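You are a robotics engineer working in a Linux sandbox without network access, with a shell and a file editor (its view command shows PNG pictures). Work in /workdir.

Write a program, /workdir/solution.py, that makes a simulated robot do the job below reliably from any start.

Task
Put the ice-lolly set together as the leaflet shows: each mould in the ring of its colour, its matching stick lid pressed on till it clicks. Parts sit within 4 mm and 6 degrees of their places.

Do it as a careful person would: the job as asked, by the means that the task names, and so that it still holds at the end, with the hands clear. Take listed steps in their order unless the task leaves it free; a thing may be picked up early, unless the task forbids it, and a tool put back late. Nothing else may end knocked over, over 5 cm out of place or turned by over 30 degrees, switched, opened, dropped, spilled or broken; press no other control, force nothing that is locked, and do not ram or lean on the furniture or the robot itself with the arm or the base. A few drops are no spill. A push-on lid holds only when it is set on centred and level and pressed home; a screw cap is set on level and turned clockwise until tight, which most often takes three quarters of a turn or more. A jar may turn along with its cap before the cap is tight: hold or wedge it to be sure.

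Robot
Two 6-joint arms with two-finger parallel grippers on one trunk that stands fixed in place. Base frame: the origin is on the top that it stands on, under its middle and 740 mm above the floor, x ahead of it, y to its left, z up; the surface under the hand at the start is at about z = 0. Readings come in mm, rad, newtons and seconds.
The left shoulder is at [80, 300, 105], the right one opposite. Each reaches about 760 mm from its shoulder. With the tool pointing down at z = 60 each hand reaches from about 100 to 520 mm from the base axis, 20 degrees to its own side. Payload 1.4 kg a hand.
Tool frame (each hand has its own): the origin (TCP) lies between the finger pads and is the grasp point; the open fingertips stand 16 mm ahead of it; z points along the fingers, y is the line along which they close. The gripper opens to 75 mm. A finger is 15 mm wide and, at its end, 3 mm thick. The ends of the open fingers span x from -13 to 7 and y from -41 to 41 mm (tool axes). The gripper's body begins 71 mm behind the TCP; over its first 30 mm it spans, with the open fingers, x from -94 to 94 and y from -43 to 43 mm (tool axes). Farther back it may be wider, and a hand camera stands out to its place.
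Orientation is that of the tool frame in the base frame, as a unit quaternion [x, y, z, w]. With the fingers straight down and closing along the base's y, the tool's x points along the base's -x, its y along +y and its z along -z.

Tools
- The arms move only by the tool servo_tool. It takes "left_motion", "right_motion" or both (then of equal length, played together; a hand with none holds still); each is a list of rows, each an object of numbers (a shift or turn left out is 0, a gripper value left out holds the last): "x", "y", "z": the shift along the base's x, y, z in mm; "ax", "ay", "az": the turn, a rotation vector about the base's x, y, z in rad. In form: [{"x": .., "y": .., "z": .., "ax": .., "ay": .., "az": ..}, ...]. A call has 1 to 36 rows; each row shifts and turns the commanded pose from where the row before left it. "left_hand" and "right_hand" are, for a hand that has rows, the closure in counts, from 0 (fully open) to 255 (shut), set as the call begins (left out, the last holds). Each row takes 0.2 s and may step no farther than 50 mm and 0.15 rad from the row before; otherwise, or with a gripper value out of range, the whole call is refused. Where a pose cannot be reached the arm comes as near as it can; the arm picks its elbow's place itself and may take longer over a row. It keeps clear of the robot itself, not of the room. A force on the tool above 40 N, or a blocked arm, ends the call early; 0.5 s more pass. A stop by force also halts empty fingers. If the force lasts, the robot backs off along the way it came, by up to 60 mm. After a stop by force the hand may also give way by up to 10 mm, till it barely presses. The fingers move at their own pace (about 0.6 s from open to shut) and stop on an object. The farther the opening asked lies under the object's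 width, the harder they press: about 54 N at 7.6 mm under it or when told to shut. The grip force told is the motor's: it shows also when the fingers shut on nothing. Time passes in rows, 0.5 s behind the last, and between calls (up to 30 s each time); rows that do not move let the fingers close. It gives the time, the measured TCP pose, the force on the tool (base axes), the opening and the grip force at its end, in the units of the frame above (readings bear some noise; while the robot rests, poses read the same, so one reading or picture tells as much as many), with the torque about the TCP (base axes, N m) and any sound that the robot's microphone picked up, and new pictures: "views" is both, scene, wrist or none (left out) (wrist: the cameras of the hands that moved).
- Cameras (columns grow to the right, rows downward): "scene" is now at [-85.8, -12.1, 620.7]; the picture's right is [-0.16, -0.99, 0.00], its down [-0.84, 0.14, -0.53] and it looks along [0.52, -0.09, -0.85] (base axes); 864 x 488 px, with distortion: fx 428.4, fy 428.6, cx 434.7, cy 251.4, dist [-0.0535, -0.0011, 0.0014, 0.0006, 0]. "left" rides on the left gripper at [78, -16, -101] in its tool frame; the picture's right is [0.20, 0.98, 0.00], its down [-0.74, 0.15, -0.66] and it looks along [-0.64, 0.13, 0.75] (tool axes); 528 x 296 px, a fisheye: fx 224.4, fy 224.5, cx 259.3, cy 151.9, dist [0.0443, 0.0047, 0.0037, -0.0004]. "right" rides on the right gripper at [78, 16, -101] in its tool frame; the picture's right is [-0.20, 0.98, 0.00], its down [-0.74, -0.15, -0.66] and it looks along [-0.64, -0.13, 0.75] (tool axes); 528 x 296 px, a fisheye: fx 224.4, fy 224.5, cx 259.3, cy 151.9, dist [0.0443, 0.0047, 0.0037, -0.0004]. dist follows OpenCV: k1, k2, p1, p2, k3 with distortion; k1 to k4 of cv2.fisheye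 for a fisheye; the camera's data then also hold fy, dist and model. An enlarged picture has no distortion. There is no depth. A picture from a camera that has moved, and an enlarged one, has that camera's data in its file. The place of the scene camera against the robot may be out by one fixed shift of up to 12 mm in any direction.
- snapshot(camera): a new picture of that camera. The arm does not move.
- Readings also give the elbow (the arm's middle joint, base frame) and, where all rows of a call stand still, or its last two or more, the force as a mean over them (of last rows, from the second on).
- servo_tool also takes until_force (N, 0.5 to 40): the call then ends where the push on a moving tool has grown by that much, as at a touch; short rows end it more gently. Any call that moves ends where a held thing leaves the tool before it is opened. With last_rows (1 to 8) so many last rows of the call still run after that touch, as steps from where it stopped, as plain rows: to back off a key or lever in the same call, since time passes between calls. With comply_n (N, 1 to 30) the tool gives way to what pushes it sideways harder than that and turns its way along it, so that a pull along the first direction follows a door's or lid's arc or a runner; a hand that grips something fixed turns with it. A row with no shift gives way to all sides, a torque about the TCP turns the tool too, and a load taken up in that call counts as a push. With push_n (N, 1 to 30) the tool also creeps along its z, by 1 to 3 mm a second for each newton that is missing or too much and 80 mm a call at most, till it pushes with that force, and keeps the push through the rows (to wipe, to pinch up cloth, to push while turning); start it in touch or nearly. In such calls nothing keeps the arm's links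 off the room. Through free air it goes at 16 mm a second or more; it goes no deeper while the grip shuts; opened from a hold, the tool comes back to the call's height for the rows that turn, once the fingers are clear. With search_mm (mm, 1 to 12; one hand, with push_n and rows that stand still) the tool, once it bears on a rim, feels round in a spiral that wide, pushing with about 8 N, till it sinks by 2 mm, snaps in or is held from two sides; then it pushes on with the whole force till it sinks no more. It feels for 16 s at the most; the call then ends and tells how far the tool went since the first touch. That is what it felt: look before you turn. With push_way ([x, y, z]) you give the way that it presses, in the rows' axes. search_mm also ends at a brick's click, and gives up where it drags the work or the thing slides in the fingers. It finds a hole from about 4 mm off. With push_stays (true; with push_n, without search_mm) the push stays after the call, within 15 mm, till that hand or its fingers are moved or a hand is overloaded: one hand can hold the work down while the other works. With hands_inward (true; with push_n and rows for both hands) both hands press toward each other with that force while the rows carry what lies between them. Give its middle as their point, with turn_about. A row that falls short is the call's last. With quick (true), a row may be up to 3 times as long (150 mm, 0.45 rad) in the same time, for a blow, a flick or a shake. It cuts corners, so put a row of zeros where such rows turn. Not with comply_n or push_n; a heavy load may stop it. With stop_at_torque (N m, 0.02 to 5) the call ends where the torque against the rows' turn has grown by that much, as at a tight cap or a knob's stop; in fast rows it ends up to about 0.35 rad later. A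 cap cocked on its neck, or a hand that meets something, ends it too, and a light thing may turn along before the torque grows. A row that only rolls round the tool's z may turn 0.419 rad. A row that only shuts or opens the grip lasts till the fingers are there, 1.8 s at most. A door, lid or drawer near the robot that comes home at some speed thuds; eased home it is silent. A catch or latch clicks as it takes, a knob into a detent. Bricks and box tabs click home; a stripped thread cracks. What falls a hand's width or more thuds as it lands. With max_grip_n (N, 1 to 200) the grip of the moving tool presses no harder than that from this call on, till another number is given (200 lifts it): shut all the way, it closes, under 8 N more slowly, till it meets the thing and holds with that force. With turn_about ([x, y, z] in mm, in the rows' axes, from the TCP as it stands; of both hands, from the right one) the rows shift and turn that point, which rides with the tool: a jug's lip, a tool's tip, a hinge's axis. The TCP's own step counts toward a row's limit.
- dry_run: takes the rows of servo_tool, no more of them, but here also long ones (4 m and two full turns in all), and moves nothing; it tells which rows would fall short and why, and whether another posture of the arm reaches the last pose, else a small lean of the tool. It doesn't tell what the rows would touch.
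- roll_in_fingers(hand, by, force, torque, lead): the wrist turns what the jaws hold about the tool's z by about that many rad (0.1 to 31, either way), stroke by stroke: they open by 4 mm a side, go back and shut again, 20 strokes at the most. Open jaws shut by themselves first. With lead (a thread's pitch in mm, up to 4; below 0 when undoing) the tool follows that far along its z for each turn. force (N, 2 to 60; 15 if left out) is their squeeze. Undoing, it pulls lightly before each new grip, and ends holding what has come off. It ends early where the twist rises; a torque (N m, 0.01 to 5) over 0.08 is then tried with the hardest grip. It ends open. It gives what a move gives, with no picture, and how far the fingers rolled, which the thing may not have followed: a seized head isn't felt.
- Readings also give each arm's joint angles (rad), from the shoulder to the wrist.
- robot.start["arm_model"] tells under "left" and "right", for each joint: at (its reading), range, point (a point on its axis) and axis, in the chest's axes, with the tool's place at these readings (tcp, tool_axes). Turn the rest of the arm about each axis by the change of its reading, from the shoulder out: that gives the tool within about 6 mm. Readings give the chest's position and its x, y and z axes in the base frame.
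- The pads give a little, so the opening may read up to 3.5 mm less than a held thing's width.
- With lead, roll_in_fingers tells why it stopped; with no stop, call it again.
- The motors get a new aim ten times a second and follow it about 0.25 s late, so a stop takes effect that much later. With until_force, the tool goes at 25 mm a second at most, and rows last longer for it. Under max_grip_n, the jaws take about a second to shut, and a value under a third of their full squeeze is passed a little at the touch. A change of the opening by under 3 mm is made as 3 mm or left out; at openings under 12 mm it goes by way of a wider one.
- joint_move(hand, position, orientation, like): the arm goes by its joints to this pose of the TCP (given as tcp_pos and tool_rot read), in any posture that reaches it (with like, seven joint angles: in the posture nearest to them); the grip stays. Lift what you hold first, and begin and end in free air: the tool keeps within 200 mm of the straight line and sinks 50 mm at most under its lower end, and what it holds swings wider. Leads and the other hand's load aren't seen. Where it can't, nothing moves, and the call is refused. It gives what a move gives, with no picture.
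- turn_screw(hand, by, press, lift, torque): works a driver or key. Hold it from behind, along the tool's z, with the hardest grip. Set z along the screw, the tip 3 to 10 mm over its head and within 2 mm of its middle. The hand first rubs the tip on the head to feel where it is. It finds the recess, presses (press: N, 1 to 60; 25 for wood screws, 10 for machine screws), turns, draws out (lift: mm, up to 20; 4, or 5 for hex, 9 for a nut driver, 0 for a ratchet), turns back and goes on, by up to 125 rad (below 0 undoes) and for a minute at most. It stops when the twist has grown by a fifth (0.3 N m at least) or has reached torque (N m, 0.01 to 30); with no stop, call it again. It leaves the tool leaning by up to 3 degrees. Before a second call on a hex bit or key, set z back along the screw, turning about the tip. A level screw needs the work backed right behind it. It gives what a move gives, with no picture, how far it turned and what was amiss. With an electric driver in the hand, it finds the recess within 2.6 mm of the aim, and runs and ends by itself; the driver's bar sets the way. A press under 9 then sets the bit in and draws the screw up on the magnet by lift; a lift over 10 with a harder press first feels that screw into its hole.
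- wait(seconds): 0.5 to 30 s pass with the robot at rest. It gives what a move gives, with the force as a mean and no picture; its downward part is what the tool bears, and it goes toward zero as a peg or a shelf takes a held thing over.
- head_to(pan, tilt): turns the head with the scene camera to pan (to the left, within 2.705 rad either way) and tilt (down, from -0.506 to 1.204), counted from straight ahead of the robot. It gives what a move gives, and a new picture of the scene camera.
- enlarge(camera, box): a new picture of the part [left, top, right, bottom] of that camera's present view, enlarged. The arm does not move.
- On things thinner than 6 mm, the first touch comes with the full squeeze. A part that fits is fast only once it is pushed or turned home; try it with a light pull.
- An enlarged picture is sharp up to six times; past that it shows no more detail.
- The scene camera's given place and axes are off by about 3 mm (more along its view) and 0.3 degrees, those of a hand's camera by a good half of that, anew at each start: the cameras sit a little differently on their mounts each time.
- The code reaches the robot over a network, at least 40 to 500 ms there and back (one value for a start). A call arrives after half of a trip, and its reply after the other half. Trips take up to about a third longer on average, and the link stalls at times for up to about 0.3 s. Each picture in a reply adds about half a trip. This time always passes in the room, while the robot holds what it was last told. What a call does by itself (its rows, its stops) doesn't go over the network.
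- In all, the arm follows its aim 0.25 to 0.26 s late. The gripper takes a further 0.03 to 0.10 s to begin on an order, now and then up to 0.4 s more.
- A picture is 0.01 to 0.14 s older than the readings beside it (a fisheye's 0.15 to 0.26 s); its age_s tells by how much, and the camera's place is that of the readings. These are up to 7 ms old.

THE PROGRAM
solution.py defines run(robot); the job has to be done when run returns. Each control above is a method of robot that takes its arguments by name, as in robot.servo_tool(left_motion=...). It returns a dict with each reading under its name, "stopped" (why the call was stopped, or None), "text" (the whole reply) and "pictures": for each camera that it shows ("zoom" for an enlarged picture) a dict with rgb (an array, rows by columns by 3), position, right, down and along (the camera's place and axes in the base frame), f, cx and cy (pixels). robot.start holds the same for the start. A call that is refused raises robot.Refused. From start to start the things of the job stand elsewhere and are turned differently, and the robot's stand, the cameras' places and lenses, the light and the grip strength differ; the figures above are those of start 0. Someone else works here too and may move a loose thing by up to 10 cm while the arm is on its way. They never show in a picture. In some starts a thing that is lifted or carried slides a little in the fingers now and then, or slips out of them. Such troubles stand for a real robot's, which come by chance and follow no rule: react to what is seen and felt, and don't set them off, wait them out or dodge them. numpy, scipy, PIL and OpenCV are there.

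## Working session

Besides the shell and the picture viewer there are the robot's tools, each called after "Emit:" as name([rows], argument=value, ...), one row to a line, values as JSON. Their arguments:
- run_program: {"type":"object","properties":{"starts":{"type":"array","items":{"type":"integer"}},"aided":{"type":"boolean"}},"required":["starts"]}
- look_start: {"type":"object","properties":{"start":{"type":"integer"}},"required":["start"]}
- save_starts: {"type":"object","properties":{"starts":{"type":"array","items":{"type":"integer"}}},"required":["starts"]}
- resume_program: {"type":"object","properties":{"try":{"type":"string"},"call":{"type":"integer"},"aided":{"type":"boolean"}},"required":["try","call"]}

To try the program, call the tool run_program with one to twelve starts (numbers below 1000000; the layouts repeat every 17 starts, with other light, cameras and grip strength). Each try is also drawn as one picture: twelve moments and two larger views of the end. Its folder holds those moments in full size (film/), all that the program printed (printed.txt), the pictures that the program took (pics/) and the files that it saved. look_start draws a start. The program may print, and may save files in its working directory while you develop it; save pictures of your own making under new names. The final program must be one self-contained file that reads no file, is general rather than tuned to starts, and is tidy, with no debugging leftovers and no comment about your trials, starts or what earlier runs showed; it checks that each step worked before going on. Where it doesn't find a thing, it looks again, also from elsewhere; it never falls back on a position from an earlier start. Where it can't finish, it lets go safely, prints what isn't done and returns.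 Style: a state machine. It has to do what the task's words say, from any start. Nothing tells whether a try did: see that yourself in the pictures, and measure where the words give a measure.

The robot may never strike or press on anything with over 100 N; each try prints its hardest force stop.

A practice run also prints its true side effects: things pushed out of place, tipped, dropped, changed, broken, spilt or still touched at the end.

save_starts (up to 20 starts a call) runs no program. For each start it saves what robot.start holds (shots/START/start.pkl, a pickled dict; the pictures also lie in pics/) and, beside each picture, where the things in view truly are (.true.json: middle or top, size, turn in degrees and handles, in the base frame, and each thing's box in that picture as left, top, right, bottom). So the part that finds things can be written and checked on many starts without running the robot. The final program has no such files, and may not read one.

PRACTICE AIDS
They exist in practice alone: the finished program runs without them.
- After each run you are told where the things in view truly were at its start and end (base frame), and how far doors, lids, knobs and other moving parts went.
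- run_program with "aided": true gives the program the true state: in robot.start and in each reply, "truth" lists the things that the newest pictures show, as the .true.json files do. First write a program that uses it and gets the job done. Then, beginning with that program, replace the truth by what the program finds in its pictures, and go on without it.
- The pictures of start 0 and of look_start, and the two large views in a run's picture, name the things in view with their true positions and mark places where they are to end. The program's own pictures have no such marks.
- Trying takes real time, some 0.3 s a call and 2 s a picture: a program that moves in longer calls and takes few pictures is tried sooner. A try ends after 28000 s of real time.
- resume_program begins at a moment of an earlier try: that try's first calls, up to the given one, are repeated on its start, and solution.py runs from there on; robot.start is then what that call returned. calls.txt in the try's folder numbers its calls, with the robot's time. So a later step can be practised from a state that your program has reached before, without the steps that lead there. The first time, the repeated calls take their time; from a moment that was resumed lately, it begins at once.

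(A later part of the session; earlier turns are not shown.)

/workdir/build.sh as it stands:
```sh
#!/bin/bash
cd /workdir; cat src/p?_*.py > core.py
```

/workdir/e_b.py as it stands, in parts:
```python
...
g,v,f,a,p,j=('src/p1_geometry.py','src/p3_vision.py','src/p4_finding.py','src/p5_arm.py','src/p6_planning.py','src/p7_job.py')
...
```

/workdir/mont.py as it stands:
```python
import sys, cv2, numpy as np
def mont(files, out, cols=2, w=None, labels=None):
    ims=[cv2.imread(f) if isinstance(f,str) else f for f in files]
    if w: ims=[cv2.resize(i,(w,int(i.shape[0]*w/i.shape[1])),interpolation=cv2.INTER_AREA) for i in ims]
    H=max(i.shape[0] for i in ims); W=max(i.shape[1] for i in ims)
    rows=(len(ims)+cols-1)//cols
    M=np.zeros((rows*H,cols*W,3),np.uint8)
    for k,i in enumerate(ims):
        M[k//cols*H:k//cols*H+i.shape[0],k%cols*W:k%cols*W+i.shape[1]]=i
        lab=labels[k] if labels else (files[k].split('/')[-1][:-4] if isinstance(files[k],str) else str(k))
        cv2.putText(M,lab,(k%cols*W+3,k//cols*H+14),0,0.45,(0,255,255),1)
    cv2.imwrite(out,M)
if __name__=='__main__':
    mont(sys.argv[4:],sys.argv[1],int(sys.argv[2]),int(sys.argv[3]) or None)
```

```bash
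cd /workdir && ./build.sh && cp core.py solution.py && cp core.py keep/v7.py && python3 -m pyflakes solution.py 2>&1 | head; grep -n "open(\|import dev\|pickle\|truth" solution.py; diff keep/v6.py keep/v7.py
```

```text
python3.13: No module named pyflakes
11a12
> from scipy.ndimage import minimum_filter1d
1104a1106
> ROOMY = 25.0        # the gap (mm) that the arm needs at full speed
1227,1228c1229,1233
<     def sweep(self, corners):
<         """Moves along straight lines between joint vectors, slowing down at each."""
---
>     def sweep(self, corners, gaps=None):
>         """Moves along straight lines between joint vectors, slowing down at each.
> 
>         The soft wrist strays the farther the faster it goes, so it also slows down where gaps(q) is small.
>         """
1231c1236,1237
<             fine = forward(self.hand, np.linspace(start, end, 31))
---
>             line = np.linspace(start, end, 61)
>             fine = forward(self.hand, line)
1233,1234c1239,1242
<             effort = np.maximum(shifts / 44, turns / 0.135)
<             effort = np.r_[0, np.cumsum(np.maximum(effort, np.abs(end - start).max() / 30 / 0.15) + 1e-9)]
---
>             effort = np.maximum(np.maximum(shifts / 44, turns / 0.135), np.abs(end - start).max() / 60 / 0.15)
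>             if gaps:
>                 effort /= np.clip(minimum_filter1d(gaps(line), 6)[1:] / ROOMY, 0.4, 1) ** 2
>             effort = np.r_[0, np.cumsum(effort + 1e-9)]
1236c1244
<             shares = np.interp(t - np.sin(2 * np.pi * t) / (4 * np.pi), effort / effort[-1], np.linspace(0, 1, 31))
---
>             shares = np.interp(t - np.sin(2 * np.pi * t) / (4 * np.pi), effort / effort[-1], np.linspace(0, 1, 61))
1394a1403
> ESCAPES = unit([way for way in product((0, -1, 1), (0, -1, 1), (1, 0.4, 0)) if any(way)])
1453,1454c1462,1472
<     def travel(self, goal, load=NOTHING, margin=25.0):
<         """Corners of a way to a joint vector. Near both ends it may be as tight as the ends are."""
---
>     def eased(self, q, gaps):
>         """The joint vector within a short shift that leaves the most room, with no tighter place on the way to it."""
>         arm, shares = self.arm, np.linspace(0, 1, 8)
>         far = arm.solve(shifted(np.tile(arm.tool(q), (len(ESCAPES), 1, 1)), 50 * ESCAPES))[0]
>         near = (q + shares[:, None] * np.clip(far - q, -0.4, 0.4)[:, None]).reshape(-1, 6)
>         room, reach = (column.reshape(len(far), -1) for column in (gaps(near), arm.solve(arm.tool(near))[1]))
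>         good = (room > np.maximum.accumulate(room, 1) - 0.3) & (reach >= np.minimum(reach[:, :1], 0.03))
>         return near[np.argmax(np.where(np.logical_and.accumulate(good, 1), room - 5 * shares, -np.inf))]
> 
>     def travel(self, goal, load, margin):
>         """Takes the arm along a free way to a joint vector. Near both ends it may be as tight as the ends are."""
1456d1473
<         ends = np.array([arm.target, goal])
1461a1479
>         ends = np.array([self.eased(q, gaps) for q in (arm.target, goal)])
1481c1499
<                 return way
---
>                 return arm.sweep([ends[0], *way, goal], gaps)
2021c2039
<     def go(self, arm, q, margin=25.0):
---
>     def go(self, arm, q, margin=ROOMY):
2024c2042
<         arm.sweep(self.planner.space(arm, self.part if holding else None).travel(q, load, margin))
---
>         self.planner.space(arm, self.part if holding else None).travel(q, load, margin)
```

Emit:
run_program(starts=[242,243,244,245,246,247,248,250,251,252,253,300])

```text
start 242: the program ran to its end; ended at 1070 s after 466 calls; force stops 0; side effects: none; picture: runs/067_start242/film.png
truly, at the start (base frame, mm): steel lolly stand middle [376.0, -162.0, 34.0], turned -145.0 degrees; white rack plate middle [249.0, -478.0, 25.0], turned 110.0 degrees; green lolly mould middle [415.0, 205.0, 51.0], turned -90.0 degrees; purple lolly mould middle [488.0, 108.0, 51.0], turned -165.0 degrees; orange lolly mould middle [415.0, 45.0, 51.0], turned -90.0 degrees; yellow lolly mould middle [330.0, 205.0, 51.0], turned -90.0 degrees; red lolly mould middle [244.0, 202.0, 51.0], turned -163.0 degrees; blue lolly mould middle [495.0, 181.0, 51.0], turned 52.0 degrees; blue stick lid middle [545.0, -233.0, 24.0], turned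 -82.0 degrees; yellow stick lid middle [580.0, -459.0, 17.0], turned 73.0 degrees; red stick lid middle [497.0, -565.0, 56.0], turned -90.0 degrees; orange stick lid middle [422.0, -405.0, 56.0], turned -90.0 degrees; green stick lid middle [422.0, -485.0, 56.0], turned -90.0 degrees; purple stick lid middle [422.0, -565.0, 56.0], turned -90.0 degrees; small teal t-shirt middle [366.0, 349.0, 42.0], its own corners (two of the hem, then the upper outer ends) [[363.0, 414.0, 5.0], [372.0, 356.0, 5.0], [263.0, 313.0, 5.0], [444.0, 402.0, 5.0]], the middle of its top edge [346.0, 303.0, 12.0], 17% lying open; washing basket middle [355.0, 355.0, 45.0], turned 180.0 degrees
truly, at the end (base frame, mm): steel lolly stand middle [376.0, -162.0, 34.0], turned -145.0 degrees; white rack plate middle [377.0, -162.0, 67.0], turned -145.0 degrees; green lolly mould middle [404.0, -87.0, 55.0], turned -99.0 degrees; purple lolly mould middle [298.0, -161.0, 55.0], turned 140.0 degrees; orange lolly mould middle [404.0, -200.0, 55.0], turned -138.0 degrees; yellow lolly mould middle [351.0, -235.0, 55.0], turned 170.0 degrees; red lolly mould middle [455.0, -162.0, 55.0], turned 139.0 degrees; blue lolly mould middle [351.0, -125.0, 55.0], turned -6.0 degrees; blue stick lid middle [351.0, -125.0, 89.0], turned 164.0 degrees; yellow stick lid middle [351.0, -235.0, 89.0], turned -85.0 degrees; red stick lid middle [455.0, -162.0, 89.0], turned -38.0 degrees; orange stick lid middle [404.0, -200.0, 89.0], turned -42.0 degrees; green stick lid middle [404.0, -87.0, 89.0], turned -29.0 degrees; purple stick lid middle [298.0, -161.0, 89.0], turned 2.0 degrees
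seat_plate: the plate did not go down into its place

start 243: the program ran to its end; ended at 1096 s after 541 calls; force stops 0; side effects: none; picture: runs/067_start243/film.png
truly, at the start (base frame, mm): steel lolly stand middle [373.0, -196.0, 34.0], turned 173.0 degrees; white rack plate middle [242.0, -512.0, 25.0], turned 167.0 degrees; green lolly mould middle [415.0, 205.0, 51.0], turned -90.0 degrees; purple lolly mould middle [415.0, 125.0, 51.0], turned -90.0 degrees; orange lolly mould middle [428.0, -88.0, 23.0], turned -16.0 degrees; yellow lolly mould middle [238.0, 176.0, 51.0], turned -16.0 degrees; red lolly mould middle [206.0, 91.0, 43.0], turned 131.0 degrees; blue lolly mould middle [481.0, 103.0, 51.0], turned -148.0 degrees; blue stick lid middle [497.0, -405.0, 56.0], turned -90.0 degrees; yellow stick lid middle [497.0, -485.0, 56.0], turned -90.0 degrees; red stick lid middle [545.0, -653.0, 24.0], turned -96.0 degrees; orange stick lid middle [514.0, -221.0, 17.0], turned -157.0 degrees; green stick lid middle [422.0, -485.0, 56.0], turned -90.0 degrees; purple stick lid middle [414.0, -651.0, 24.0], turned -130.0 degrees; small teal t-shirt middle [369.0, 349.0, 42.0], its own corners (two of the hem, then the upper outer ends) [[363.0, 414.0, 5.0], [372.0, 356.0, 5.0], [263.0, 313.0, 5.0], [444.0, 402.0, 5.0]], the middle of its top edge [347.0, 303.0, 12.0], 17% lying open; washing basket middle [355.0, 355.0, 45.0], turned 180.0 degrees
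truly, at the end (base frame, mm): steel lolly stand middle [373.0, -196.0, 34.0], turned 173.0 degrees; white rack plate middle [374.0, -195.0, 67.0], turned 173.0 degrees; green lolly mould middle [443.0, -157.0, 55.0], turned -126.0 degrees; purple lolly mould middle [316.0, -141.0, 55.0], turned -110.0 degrees; orange lolly mould middle [368.0, -241.0, 55.0], turned 25.0 degrees; yellow lolly mould middle [304.0, -233.0, 55.0], turned -22.0 degrees; red lolly mould middle [431.0, -249.0, 55.0], turned 70.0 degrees; blue lolly mould middle [379.0, -149.0, 55.0], turned -167.0 degrees; blue stick lid middle [379.0, -149.0, 89.0], turned -55.0 degrees; yellow stick lid middle [304.0, -233.0, 89.0], turned -83.0 degrees; red stick lid middle [431.0, -249.0, 89.0], turned -161.0 degrees; orange stick lid middle [368.0, -241.0, 89.0], turned -76.0 degrees; green stick lid middle [443.0, -157.0, 89.0], turned -42.0 degrees; purple stick lid middle [316.0, -141.0, 89.0], turned -167.0 degrees
carry: the right arm was stopped: stopped in row 17 (right hand): the held thing left the tool; the commanded pose is now the measured one

start 244: the program ran to its end; ended at 1079 s after 538 calls; force stops 0; side effects: none; picture: runs/067_start244/film.png
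truly, at the start (base frame, mm): steel lolly stand middle [329.0, 45.0, 34.0], turned -26.0 degrees; white rack plate middle [269.0, -388.0, 25.0], turned -80.0 degrees; green lolly mould middle [483.0, 336.0, 51.0], turned -59.0 degrees; purple lolly mould middle [415.0, 325.0, 51.0], turned -90.0 degrees; orange lolly mould middle [515.0, 208.0, 51.0], turned 155.0 degrees; yellow lolly mould middle [257.0, 266.0, 51.0], turned 123.0 degrees; red lolly mould middle [265.0, 419.0, 51.0], turned -145.0 degrees; blue lolly mould middle [330.0, 245.0, 51.0], turned -90.0 degrees; blue stick lid middle [555.0, -106.0, 24.0], turned 81.0 degrees; yellow stick lid middle [482.0, -294.0, 56.0], turned -91.0 degrees; red stick lid middle [414.0, -521.0, 24.0], turned 132.0 degrees; orange stick lid middle [517.0, 31.0, 24.0], turned 2.0 degrees; green stick lid middle [407.0, -293.0, 56.0], turned -91.0 degrees; purple stick lid middle [404.0, -487.0, 24.0], turned -109.0 degrees; right mould board middle [360.0, -292.0, 32.0], turned -91.0 degrees; left mould board middle [375.0, 325.0, 22.0], turned -90.0 degrees
truly, at the end (base frame, mm): steel lolly stand middle [329.0, 45.0, 34.0], turned -26.0 degrees; white rack plate middle [329.0, 46.0, 67.0], turned -26.0 degrees; green lolly mould middle [252.0, 32.0, 55.0], turned -124.0 degrees; purple lolly mould middle [367.0, -23.0, 55.0], turned -130.0 degrees; orange lolly mould middle [349.0, 88.0, 55.0], turned -179.0 degrees; yellow lolly mould middle [407.0, 59.0, 55.0], turned 35.0 degrees; red lolly mould middle [291.0, 116.0, 55.0], turned 107.0 degrees; blue lolly mould middle [310.0, 4.0, 55.0], turned -101.0 degrees; blue stick lid middle [310.0, 4.0, 89.0], turned 32.0 degrees; yellow stick lid middle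 [407.0, 59.0, 89.0], turned -40.0 degrees; red stick lid middle [291.0, 116.0, 89.0], turned -180.0 degrees; orange stick lid middle [349.0, 88.0, 89.0], turned 172.0 degrees; green stick lid middle [252.0, 32.0, 89.0], turned -28.0 degrees; purple stick lid middle [367.0, -23.0, 89.0], turned -149.0 degrees

start 245: the program ran to its end; ended at 975 s after 471 calls; force stops 0; side effects: none; picture: runs/067_start245/film.png
truly, at the start (base frame, mm): steel lolly stand middle [295.0, 58.0, 34.0], turned -11.0 degrees; white rack plate middle [278.0, -221.0, 25.0], turned -174.0 degrees; green lolly mould middle [497.0, 408.0, 51.0], turned -141.0 degrees; purple lolly mould middle [485.0, 296.0, 51.0], turned -28.0 degrees; orange lolly mould middle [504.0, 50.0, 43.0], turned 59.0 degrees; yellow lolly mould middle [240.0, 381.0, 51.0], turned 180.0 degrees; red lolly mould middle [246.0, 281.0, 51.0], turned -113.0 degrees; blue lolly mould middle [330.0, 245.0, 51.0], turned -90.0 degrees; blue stick lid middle [463.0, -30.0, 24.0], turned -107.0 degrees; yellow stick lid middle [476.0, -446.0, 24.0], turned -8.0 degrees; red stick lid middle [318.0, -420.0, 32.0], turned -128.0 degrees; orange stick lid middle [439.0, -208.0, 56.0], turned -89.0 degrees; green stick lid middle [440.0, -288.0, 56.0], turned -89.0 degrees; purple stick lid middle [606.0, -534.0, 24.0], turned 64.0 degrees; left mould board middle [375.0, 325.0, 22.0], turned -90.0 degrees; right mould board middle [393.0, -288.0, 32.0], turned -89.0 degrees
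truly, at the end (base frame, mm): steel lolly stand middle [295.0, 58.0, 34.0], turned -11.0 degrees; white rack plate middle [296.0, 58.0, 67.0], turned -11.0 degrees; green lolly mould middle [224.0, 26.0, 55.0], turned 166.0 degrees; purple lolly mould middle [350.0, 1.0, 55.0], turned -77.0 degrees; orange lolly mould middle [303.0, 103.0, 55.0], turned 124.0 degrees; yellow lolly mould middle [368.0, 90.0, 55.0], turned 60.0 degrees; red lolly mould middle [242.0, 116.0, 55.0], turned -34.0 degrees; blue lolly mould middle [287.0, 13.0, 55.0], turned -86.0 degrees; blue stick lid middle [287.0, 13.0, 89.0], turned 128.0 degrees; yellow stick lid middle [368.0, 90.0, 89.0], turned 154.0 degrees; red stick lid middle [242.0, 116.0, 89.0], turned -122.0 degrees; orange stick lid middle [303.0, 103.0, 89.0], turned -45.0 degrees; green stick lid middle [224.0, 26.0, 89.0], turned -27.0 degrees; purple stick lid middle [350.0, 1.0, 89.0], turned -101.0 degrees

start 246: the program ran to its end; ended at 1130 s after 526 calls; force stops 0; side effects: none; picture: runs/067_start246/film.png
truly, at the start (base frame, mm): steel lolly stand middle [361.0, 7.0, 34.0], turned 179.0 degrees; white rack plate middle [265.0, -237.0, 25.0], turned -93.0 degrees; green lolly mould middle [415.0, 405.0, 51.0], turned -90.0 degrees; purple lolly mould middle [511.0, 402.0, 51.0], turned 68.0 degrees; orange lolly mould middle [395.0, 186.0, 51.0], turned -150.0 degrees; yellow lolly mould middle [330.0, 405.0, 51.0], turned -90.0 degrees; red lolly mould middle [258.0, 380.0, 51.0], turned 118.0 degrees; blue lolly mould middle [619.0, 269.0, 18.0], turned -100.0 degrees; blue stick lid middle [543.0, -129.0, 24.0], turned -30.0 degrees; yellow stick lid middle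 [497.0, -285.0, 56.0], turned -90.0 degrees; red stick lid middle [376.0, -439.0, 24.0], turned -102.0 degrees; orange stick lid middle [450.0, -129.0, 24.0], turned 52.0 degrees; green stick lid middle [494.0, -485.0, 24.0], turned -83.0 degrees; purple stick lid middle [422.0, -365.0, 56.0], turned -90.0 degrees; left mould board middle [375.0, 325.0, 22.0], turned -90.0 degrees; right mould board middle [375.0, -285.0, 32.0], turned -90.0 degrees
truly, at the end (base frame, mm): steel lolly stand middle [361.0, 7.0, 34.0], turned 179.0 degrees; white rack plate middle [360.0, 7.0, 67.0], turned 179.0 degrees; green lolly mould middle [427.0, 50.0, 55.0], turned -135.0 degrees; purple lolly mould middle [298.0, 55.0, 55.0], turned -2.0 degrees; orange lolly mould middle [359.0, -38.0, 55.0], turned -171.0 degrees; yellow lolly mould middle [295.0, -37.0, 55.0], turned -132.0 degrees; red lolly mould middle [424.0, -40.0, 55.0], turned -6.0 degrees; blue lolly mould middle [361.0, 53.0, 55.0], turned -33.0 degrees; blue stick lid middle [361.0, 53.0, 89.0], turned 156.0 degrees; yellow stick lid middle [295.0, -37.0, 89.0], turned -48.0 degrees; red stick lid middle [424.0, -40.0, 89.0], turned -133.0 degrees; orange stick lid middle [359.0, -38.0, 89.0], turned -68.0 degrees; green stick lid middle [427.0, 50.0, 89.0], turned -21.0 degrees; purple stick lid middle [298.0, 55.0, 89.0], turned -16.0 degrees
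seat_lid: the blue lid did not go down into its place

start 247: the program ran to its end; ended at 1327 s after 556 calls; force stops 0; side effects: none; picture: runs/067_start247/film.png
truly, at the start (base frame, mm): steel lolly stand middle [303.0, -173.0, 34.0], turned -151.0 degrees; white rack plate middle [226.0, -482.0, 25.0], turned -87.0 degrees; green lolly mould middle [447.0, 206.0, 51.0], turned 13.0 degrees; purple lolly mould middle [499.0, 131.0, 51.0], turned 0.0 degrees; orange lolly mould middle [483.0, 19.0, 51.0], turned 164.0 degrees; yellow lolly mould middle [217.0, 218.0, 51.0], turned 111.0 degrees; red lolly mould middle [209.0, 74.0, 51.0], turned -18.0 degrees; blue lolly mould middle [301.0, 40.0, 51.0], turned -90.0 degrees; blue stick lid middle [471.0, -386.0, 56.0], turned -79.0 degrees; yellow stick lid middle [517.0, -624.0, 23.0], turned 0.0 degrees; red stick lid middle [501.0, -543.0, 56.0], turned -79.0 degrees; orange stick lid middle [352.0, -418.0, 32.0], turned -98.0 degrees; green stick lid middle [412.0, -478.0, 56.0], turned -79.0 degrees; purple stick lid middle [324.0, -690.0, 24.0], turned -30.0 degrees; small teal t-shirt middle [369.0, 349.0, 42.0], its own corners (two of the hem, then the upper outer ends) [[363.0, 414.0, 5.0], [372.0, 356.0, 5.0], [263.0, 313.0, 5.0], [444.0, 402.0, 5.0]], the middle of its top edge [347.0, 303.0, 12.0], 17% lying open; washing basket middle [355.0, 355.0, 45.0], turned 180.0 degrees
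truly, at the end (base frame, mm): steel lolly stand middle [303.0, -173.0, 34.0], turned -151.0 degrees; white rack plate middle [304.0, -173.0, 67.0], turned -151.0 degrees; green lolly mould middle [338.0, -100.0, 55.0], turned 33.0 degrees; purple lolly mould middle [225.0, -165.0, 55.0], turned -48.0 degrees; orange lolly mould middle [327.0, -214.0, 55.0], turned 128.0 degrees; yellow lolly mould middle [270.0, -244.0, 55.0], turned 67.0 degrees; red lolly mould middle [383.0, -182.0, 55.0], turned -80.0 degrees; blue lolly mould middle [281.0, -133.0, 55.0], turned -83.0 degrees; blue stick lid middle [281.0, -133.0, 89.0], turned -18.0 degrees; yellow stick lid middle [270.0, -244.0, 89.0], turned -100.0 degrees; red stick lid middle [383.0, -182.0, 89.0], turned -30.0 degrees; orange stick lid middle [327.0, -214.0, 89.0], turned 111.0 degrees; green stick lid middle [338.0, -100.0, 89.0], turned -17.0 degrees; purple stick lid middle [225.0, -165.0, 89.0], turned -1.0 degrees
seat_lid: a joint of the right arm is at its stop

start 248: the program ran to its end; ended at 1293 s after 777 calls; force stops 0; side effects: none; picture: runs/067_start248/film.png
truly, at the start (base frame, mm): steel lolly stand middle [381.0, -77.0, 34.0], turned -90.0 degrees; white rack plate middle [293.0, -456.0, 25.0], turned 95.0 degrees; green lolly mould middle [510.0, 287.0, 51.0], turned 130.0 degrees; purple lolly mould middle [418.0, 208.0, 51.0], turned -91.0 degrees; orange lolly mould middle [517.0, 84.0, 51.0], turned 88.0 degrees; yellow lolly mould middle [228.0, 231.0, 51.0], turned 62.0 degrees; red lolly mould middle [202.0, 157.0, 43.0], turned -93.0 degrees; blue lolly mould middle [625.0, 216.0, 18.0], turned -100.0 degrees; blue stick lid middle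 [484.0, -303.0, 56.0], turned -82.0 degrees; yellow stick lid middle [496.0, -382.0, 56.0], turned -82.0 degrees; red stick lid middle [491.0, -595.0, 24.0], turned -5.0 degrees; orange stick lid middle [413.0, -217.0, 24.0], turned 75.0 degrees; green stick lid middle [421.0, -393.0, 56.0], turned -82.0 degrees; purple stick lid middle [507.0, -635.0, 24.0], turned 158.0 degrees; left mould board middle [378.0, 209.0, 22.0], turned -91.0 degrees; small teal t-shirt middle [369.0, 449.0, 43.0], its own corners (two of the hem, then the upper outer ends) [[363.0, 514.0, 5.0], [372.0, 456.0, 5.0], [263.0, 413.0, 5.0], [444.0, 502.0, 5.0]], the middle of its top edge [347.0, 403.0, 12.0], 16% lying open
truly, at the end (base frame, mm): steel lolly stand middle [381.0, -77.0, 34.0], turned -90.0 degrees; white rack plate middle [382.0, -77.0, 67.0], turned -90.0 degrees; green lolly mould middle [337.0, -13.0, 55.0], turned 72.0 degrees; purple lolly mould middle [337.0, -142.0, 55.0], turned -165.0 degrees; orange lolly mould middle [428.0, -76.0, 55.0], turned 73.0 degrees; yellow lolly mould middle [428.0, -141.0, 55.0], turned 17.0 degrees; red lolly mould middle [429.0, -12.0, 55.0], turned -128.0 degrees; blue lolly mould middle [336.0, -77.0, 55.0], turned -105.0 degrees; blue stick lid middle [336.0, -77.0, 89.0], turned -35.0 degrees; yellow stick lid middle [428.0, -141.0, 89.0], turned -46.0 degrees; red stick lid middle [429.0, -12.0, 89.0], turned 35.0 degrees; orange stick lid middle [428.0, -76.0, 89.0], turned 101.0 degrees; green stick lid middle [337.0, -13.0, 89.0], turned -2.0 degrees; purple stick lid middle [337.0, -142.0, 89.0], turned 99.0 degrees
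seat_mould: the blue mould did not go down into its place
seat_mould: the blue mould did not go down into its place
seat_mould: the blue mould did not go down into its place

start 250: the program ran to its end; ended at 1198 s after 538 calls; force stops 0; side effects: none; picture: runs/067_start250/film.png
truly, at the start (base frame, mm): steel lolly stand middle [345.0, -80.0, 34.0], turned -90.0 degrees; white rack plate middle [256.0, -379.0, 25.0], turned 84.0 degrees; green lolly mould middle [415.0, 305.0, 51.0], turned -90.0 degrees; purple lolly mould middle [518.0, 199.0, 51.0], turned 50.0 degrees; orange lolly mould middle [492.0, 67.0, 43.0], turned 174.0 degrees; yellow lolly mould middle [269.0, 308.0, 51.0], turned 119.0 degrees; red lolly mould middle [265.0, 199.0, 51.0], turned -87.0 degrees; blue lolly mould middle [330.0, 145.0, 51.0], turned -90.0 degrees; blue stick lid middle [437.0, -198.0, 24.0], turned 158.0 degrees; yellow stick lid middle [255.0, -610.0, 24.0], turned -100.0 degrees; red stick lid middle [704.0, -522.0, 24.0], turned -65.0 degrees; orange stick lid middle [490.0, -110.0, 24.0], turned -109.0 degrees; green stick lid middle [384.0, -629.0, 24.0], turned 145.0 degrees; purple stick lid middle [422.0, -465.0, 56.0], turned -90.0 degrees; left mould board middle [375.0, 225.0, 22.0], turned -90.0 degrees; right mould board middle [375.0, -385.0, 32.0], turned -90.0 degrees
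truly, at the end (base frame, mm): steel lolly stand middle [345.0, -80.0, 34.0], turned -90.0 degrees; white rack plate middle [345.0, -79.0, 67.0], turned -90.0 degrees; green lolly mould middle [300.0, -15.0, 55.0], turned -140.0 degrees; purple lolly mould middle [298.0, -142.0, 55.0], turned 14.0 degrees; orange lolly mould middle [390.0, -78.0, 55.0], turned 153.0 degrees; yellow lolly mould middle [391.0, -143.0, 55.0], turned 27.0 degrees; red lolly mould middle [391.0, -14.0, 55.0], turned -65.0 degrees; blue lolly mould middle [300.0, -79.0, 55.0], turned -100.0 degrees; blue stick lid middle [300.0, -79.0, 89.0], turned -49.0 degrees; yellow stick lid middle [391.0, -143.0, 89.0], turned -9.0 degrees; red stick lid middle [391.0, -14.0, 89.0], turned 26.0 degrees; orange stick lid middle [390.0, -78.0, 89.0], turned 147.0 degrees; green stick lid middle [300.0, -15.0, 89.0], turned -151.0 degrees; purple stick lid middle [298.0, -142.0, 89.0], turned -37.0 degrees

start 251: the program ran to its end; ended at 1546 s after 650 calls; force stops 0; side effects: none; picture: runs/067_start251/film.png
truly, at the start (base frame, mm): steel lolly stand middle [326.0, 43.0, 34.0], turned 178.0 degrees; white rack plate middle [235.0, -321.0, 25.0], turned -99.0 degrees; green lolly mould middle [468.0, 426.0, 51.0], turned 84.0 degrees; purple lolly mould middle [489.0, 337.0, 51.0], turned -72.0 degrees; orange lolly mould middle [499.0, 78.0, 43.0], turned -37.0 degrees; yellow lolly mould middle [276.0, 425.0, 51.0], turned 176.0 degrees; red lolly mould middle [254.0, 342.0, 51.0], turned -24.0 degrees; blue lolly mould middle [315.0, 136.0, 25.0], turned 127.0 degrees; blue stick lid middle [498.0, -104.0, 24.0], turned -131.0 degrees; yellow stick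 lid middle [418.0, -324.0, 32.0], turned -131.0 degrees; red stick lid middle [493.0, -397.0, 56.0], turned -94.0 degrees; orange stick lid middle [374.0, -185.0, 32.0], turned 92.0 degrees; green stick lid middle [357.0, -392.0, 32.0], turned -71.0 degrees; purple stick lid middle [418.0, -392.0, 56.0], turned -94.0 degrees; right mould board middle [377.0, -309.0, 32.0], turned -94.0 degrees; left mould board middle [375.0, 325.0, 22.0], turned -90.0 degrees
truly, at the end (base frame, mm): steel lolly stand middle [326.0, 43.0, 34.0], turned 178.0 degrees; white rack plate middle [326.0, 43.0, 67.0], turned 178.0 degrees; green lolly mould middle [392.0, 88.0, 55.0], turned 42.0 degrees; purple lolly mould middle [262.0, 91.0, 55.0], turned -113.0 degrees; orange lolly mould middle [325.0, -4.0, 55.0], turned -47.0 degrees; yellow lolly mould middle [261.0, 0.0, 55.0], turned 70.0 degrees; red lolly mould middle [389.0, -5.0, 55.0], turned -116.0 degrees; blue lolly mould middle [328.0, 88.0, 55.0], turned -133.0 degrees; blue stick lid middle [328.0, 88.0, 89.0], turned 98.0 degrees; yellow stick lid middle [261.0, 0.0, 89.0], turned -68.0 degrees; red stick lid middle [389.0, -5.0, 89.0], turned -34.0 degrees; orange stick lid middle [325.0, -4.0, 89.0], turned 169.0 degrees; green stick lid middle [392.0, 88.0, 89.0], turned -179.0 degrees; purple stick lid middle [262.0, 91.0, 89.0], turned -167.0 degrees

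start 252: the program ran to its end; ended at 1140 s after 531 calls; force stops 0; side effects: none; picture: runs/067_start252/film.png
truly, at the start (base frame, mm): steel lolly stand middle [270.0, -52.0, 34.0], turned -87.0 degrees; white rack plate middle [222.0, -385.0, 25.0], turned 99.0 degrees; green lolly mould middle [469.0, 308.0, 51.0], turned -39.0 degrees; purple lolly mould middle [458.0, 386.0, 51.0], turned -33.0 degrees; orange lolly mould middle [476.0, 109.0, 43.0], turned -160.0 degrees; yellow lolly mould middle [217.0, 326.0, 51.0], turned -152.0 degrees; red lolly mould middle [218.0, 243.0, 51.0], turned -179.0 degrees; blue lolly mould middle [427.0, 241.0, 51.0], turned -12.0 degrees; blue stick lid middle [450.0, 40.0, 24.0], turned 53.0 degrees; yellow stick lid middle [476.0, -578.0, 24.0], turned 148.0 degrees; red stick lid middle [369.0, -540.0, 24.0], turned -107.0 degrees; orange stick lid middle [444.0, -160.0, 24.0], turned -161.0 degrees; green stick lid middle [372.0, -335.0, 56.0], turned -90.0 degrees; purple stick lid middle [372.0, -415.0, 56.0], turned -90.0 degrees; left mould board middle [325.0, 275.0, 22.0], turned -90.0 degrees; right mould board middle [325.0, -335.0, 32.0], turned -90.0 degrees
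truly, at the end (base frame, mm): steel lolly stand middle [270.0, -52.0, 34.0], turned -87.0 degrees; white rack plate middle [270.0, -51.0, 67.0], turned -87.0 degrees; green lolly mould middle [221.0, 10.0, 55.0], turned -112.0 degrees; purple lolly mould middle [229.0, -118.0, 55.0], turned 171.0 degrees; orange lolly mould middle [316.0, -50.0, 55.0], turned -166.0 degrees; yellow lolly mould middle [320.0, -114.0, 55.0], turned 78.0 degrees; red lolly mould middle [313.0, 14.0, 55.0], turned -156.0 degrees; blue lolly mould middle [226.0, -55.0, 55.0], turned -102.0 degrees; blue stick lid middle [226.0, -55.0, 89.0], turned 135.0 degrees; yellow stick lid middle [320.0, -114.0, 89.0], turned 175.0 degrees; red stick lid middle [313.0, 14.0, 89.0], turned -29.0 degrees; orange stick lid middle [316.0, -50.0, 89.0], turned -138.0 degrees; green stick lid middle [221.0, 10.0, 89.0], turned -21.0 degrees; purple stick lid middle [229.0, -118.0, 89.0], turned -35.0 degrees
seat_mould: the blue mould cannot be made out in the hand

start 253: the program ran to its end; ended at 1068 s after 481 calls; force stops 0; side effects: none; picture: runs/067_start253/film.png
truly, at the start (base frame, mm): steel lolly stand middle [316.0, 36.0, 34.0], turned 0.0 degrees; white rack plate middle [295.0, -268.0, 25.0], turned -85.0 degrees; green lolly mould middle [476.0, 373.0, 51.0], turned 78.0 degrees; purple lolly mould middle [415.0, 325.0, 51.0], turned -90.0 degrees; orange lolly mould middle [385.0, 133.0, 24.0], turned 20.0 degrees; yellow lolly mould middle [270.0, 432.0, 51.0], turned 145.0 degrees; red lolly mould middle [248.0, 349.0, 51.0], turned 66.0 degrees; blue lolly mould middle [478.0, 264.0, 51.0], turned -86.0 degrees; blue stick lid middle [492.0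, -16.0, 24.0], turned 119.0 degrees; yellow stick lid middle [492.0, -251.0, 56.0], turned -85.0 degrees; red stick lid middle [565.0, -367.0, 24.0], turned -6.0 degrees; orange stick lid middle [410.0, -178.0, 56.0], turned -85.0 degrees; green stick lid middle [417.0, -258.0, 56.0], turned -85.0 degrees; purple stick lid middle [424.0, -337.0, 56.0], turned -85.0 degrees; right mould board middle [370.0, -262.0, 32.0], turned -85.0 degrees; left mould board middle [375.0, 325.0, 22.0], turned -90.0 degrees
truly, at the end (base frame, mm): steel lolly stand middle [316.0, 36.0, 34.0], turned 0.0 degrees; white rack plate middle [317.0, 37.0, 67.0], turned 0.0 degrees; green lolly mould middle [253.0, -8.0, 55.0], turned 47.0 degrees; purple lolly mould middle [382.0, -8.0, 55.0], turned -134.0 degrees; orange lolly mould middle [318.0, 83.0, 55.0], turned 135.0 degrees; yellow lolly mould middle [383.0, 82.0, 55.0], turned 15.0 degrees; red lolly mould middle [254.0, 84.0, 55.0], turned -28.0 degrees; blue lolly mould middle [317.0, -9.0, 55.0], turned -128.0 degrees; blue stick lid middle [317.0, -9.0, 89.0], turned -42.0 degrees; yellow stick lid middle [383.0, 82.0, 89.0], turned -18.0 degrees; red stick lid middle [254.0, 84.0, 89.0], turned -145.0 degrees; orange stick lid middle [318.0, 83.0, 89.0], turned -29.0 degrees; green stick lid middle [253.0, -8.0, 89.0], turned -21.0 degrees; purple stick lid middle [382.0, -8.0, 89.0], turned -16.0 degrees

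start 300: the program ran to its end; ended at 1004 s after 482 calls; force stops 0; side effects: none; picture: runs/067_start300/film.png
truly, at the start (base frame, mm): steel lolly stand middle [242.0, -74.0, 34.0], turned -75.0 degrees; white rack plate middle [244.0, -461.0, 25.0], turned 92.0 degrees; green lolly mould middle [473.0, 265.0, 51.0], turned 66.0 degrees; purple lolly mould middle [462.0, 153.0, 51.0], turned 137.0 degrees; orange lolly mould middle [383.0, 18.0, 19.0], turned 158.0 degrees; yellow lolly mould middle [173.0, 278.0, 51.0], turned 92.0 degrees; red lolly mould middle [178.0, 201.0, 51.0], turned 129.0 degrees; blue lolly mould middle [280.0, 145.0, 51.0], turned -90.0 degrees; blue stick lid middle [458.0, -150.0, 24.0], turned 158.0 degrees; yellow stick lid middle [499.0, -639.0, 24.0], turned -79.0 degrees; red stick lid middle [443.0, -446.0, 56.0], turned -90.0 degrees; orange stick lid middle [321.0, -273.0, 32.0], turned -21.0 degrees; green stick lid middle [367.0, -366.0, 56.0], turned -90.0 degrees; purple stick lid middle [368.0, -446.0, 56.0], turned -90.0 degrees; left mould board middle [325.0, 225.0, 22.0], turned -90.0 degrees; small teal t-shirt middle [319.0, 449.0, 43.0], its own corners (two of the hem, then the upper outer ends) [[313.0, 514.0, 5.0], [322.0, 456.0, 5.0], [213.0, 413.0, 5.0], [394.0, 502.0, 5.0]], the middle of its top edge [297.0, 403.0, 12.0], 16% lying open
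truly, at the end (base frame, mm): steel lolly stand middle [242.0, -74.0, 34.0], turned -75.0 degrees; white rack plate middle [241.0, -74.0, 67.0], turned -75.0 degrees; green lolly mould middle [180.0, -23.0, 55.0], turned 5.0 degrees; purple lolly mould middle [214.0, -147.0, 55.0], turned 84.0 degrees; orange lolly mould middle [286.0, -61.0, 55.0], turned 29.0 degrees; yellow lolly mould middle [302.0, -123.0, 55.0], turned 65.0 degrees; red lolly mould middle [270.0, 1.0, 55.0], turned 120.0 degrees; blue lolly mould middle [197.0, -85.0, 55.0], turned -124.0 degrees; blue stick lid middle [197.0, -85.0, 89.0], turned -85.0 degrees; yellow stick lid middle [302.0, -123.0, 89.0], turned -24.0 degrees; red stick lid middle [270.0, 1.0, 89.0], turned -6.0 degrees; orange stick lid middle [286.0, -61.0, 89.0], turned -134.0 degrees; green stick lid middle [180.0, -23.0, 89.0], turned -2.0 degrees; purple stick lid middle [214.0, -147.0, 89.0], turned -43.0 degrees
```

```bash
cd /workdir && python3 - <<'E'
import numpy as np, glob, os, cv2
from mont import mont
R={"green":(-64,-46),"purple":(64,-46),"orange":(0,46),"yellow":(64,46),"red":(-64,46),"blue":(0,-46)}
D={242:((376,-162,-145),[(404,-87),(298,-161),(404,-200),(351,-235),(455,-162),(351,-125)]),
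243:((373,-196,173),[(443,-157),(316,-141),(368,-241),(304,-233),(431,-249),(379,-149)]),
244:((329,45,-26),[(252,32),(367,-23),(349,88),(407,59),(291,116),(310,4)]),
245:((295,58,-11),[(224,26),(350,1),(303,103),(368,90),(242,116),(287,13)]),
246:((361,7,179),[(427,50),(298,55),(359,-38),(295,-37),(424,-40),(361,53)]),
247:((303,-173,-151),[(338,-100),(225,-165),(327,-214),(270,-244),(383,-182),(281,-133)]),
248:((381,-77,-90),[(337,-13),(337,-142),(428,-76),(428,-141),(429,-12),(336,-77)]),
250:((345,-80,-90),[(300,-15),(298,-142),(390,-78),(391,-143),(391,-14),(300,-79)]),
251:((326,43,178),[(392,88),(262,91),(325,-4),(261,0),(389,-5),(328,88)]),
252:((270,-52,-87),[(221,10),(229,-118),(316,-50),(320,-114),(313,14),(226,-55)]),
253:((316,36,0),[(253,-8),(382,-8),(318,83),(383,82),(254,84),(317,-9)]),
300:((242,-74,-75),[(180,-23),(214,-147),(286,-61),(302,-123),(270,1),(197,-85)])}
for s,((x,y,a),P) in D.items():
    c,n=np.cos(np.radians(a)),np.sin(np.radians(a))
    print(s,'%.1f'%max(np.hypot(x+c*u-n*v-p[0],y+n*u+c*v-p[1]) for (u,v),p in zip(R.values(),P)),end=' | ')
for name,ss in (('A',list(D)[:6]),('B',list(D)[6:])):
    ims=[];labs=[]
    for s in ss:
        fs=sorted(glob.glob(f'runs/067_start{s}/pics/*_scene.png'),key=lambda f:int(os.path.basename(f).split('_')[0]))
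        ims+=[fs[1],fs[-1]]; labs+=[f'{s} first',f'{s} last']
    mont(ims,f'v/chk{name}.png',4,490,labs)
E
```

```text
242 2.1 | 243 1.8 | 244 1.7 | 245 1.7 | 246 2.2 | 247 2.2 | 248 2.2 | 250 2.2 | 251 1.7 | 252 2.0 | 253 3.0 | 300 1.5 | 
```

View /workdir/v/chkA.png

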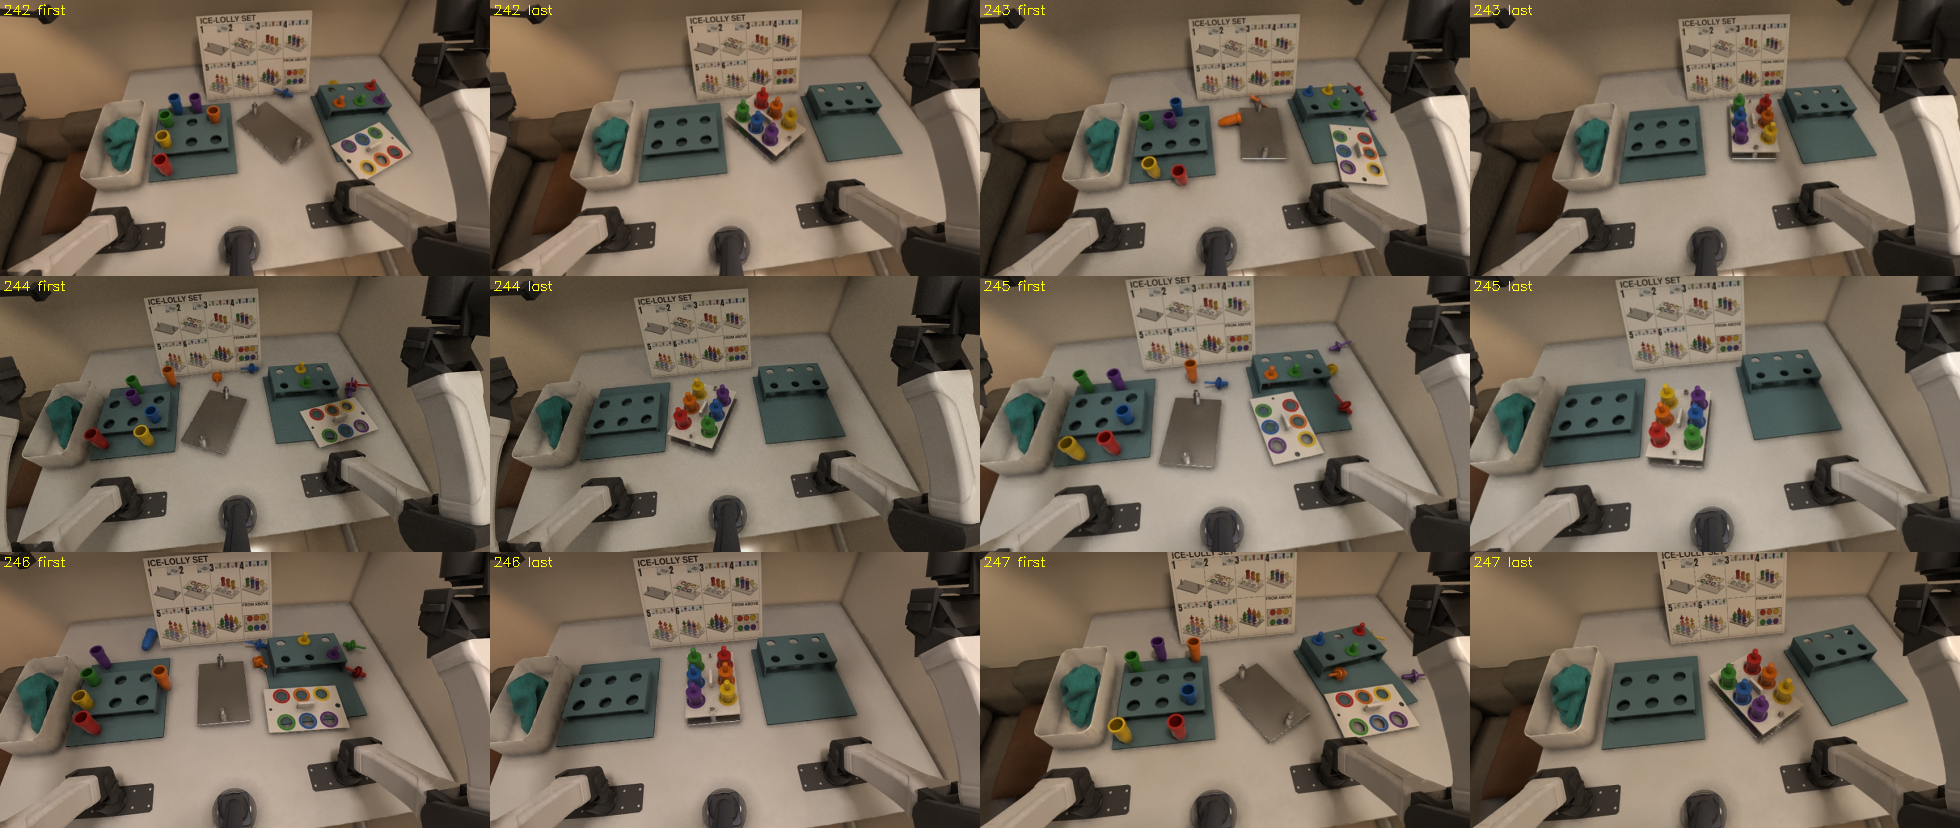

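View /workdir/v/chkB.png

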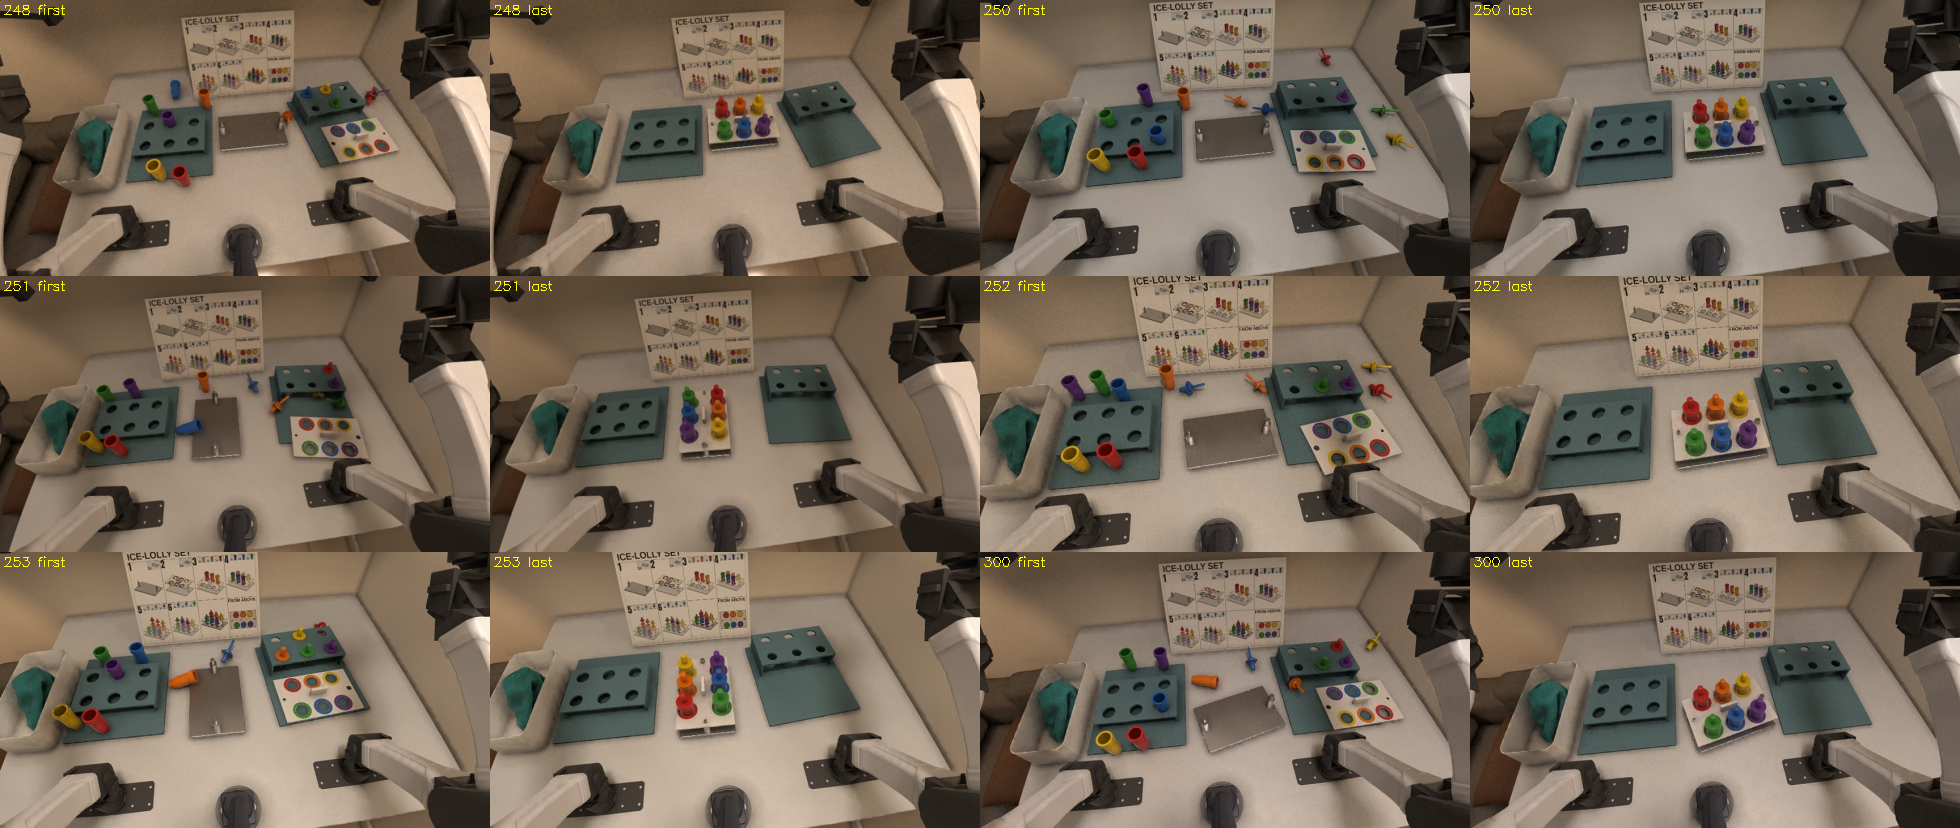

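```bash
cd /workdir && python3 - <<'E'
import glob,os
from mont import mont
fs=sorted(glob.glob('runs/067_start248/pics/*_scene.png'),key=lambda f:int(os.path.basename(f).split('_')[0]))
print([os.path.basename(f)[:-10] for f in fs])
import cv2
sel=fs[6:26]
mont([cv2.imread(f)[60:360,180:700] for f in sel],'v/m248.png',5,390,[os.path.basename(f) for f in sel])
E
```

```text
['000', '006', '055', '090', '133', '171', '211', '248', '282', '311', '352', '366', '393', '407', '479', '516', '553', '591', '624', '668', '703', '725', '757', '787', '814', '821']
```

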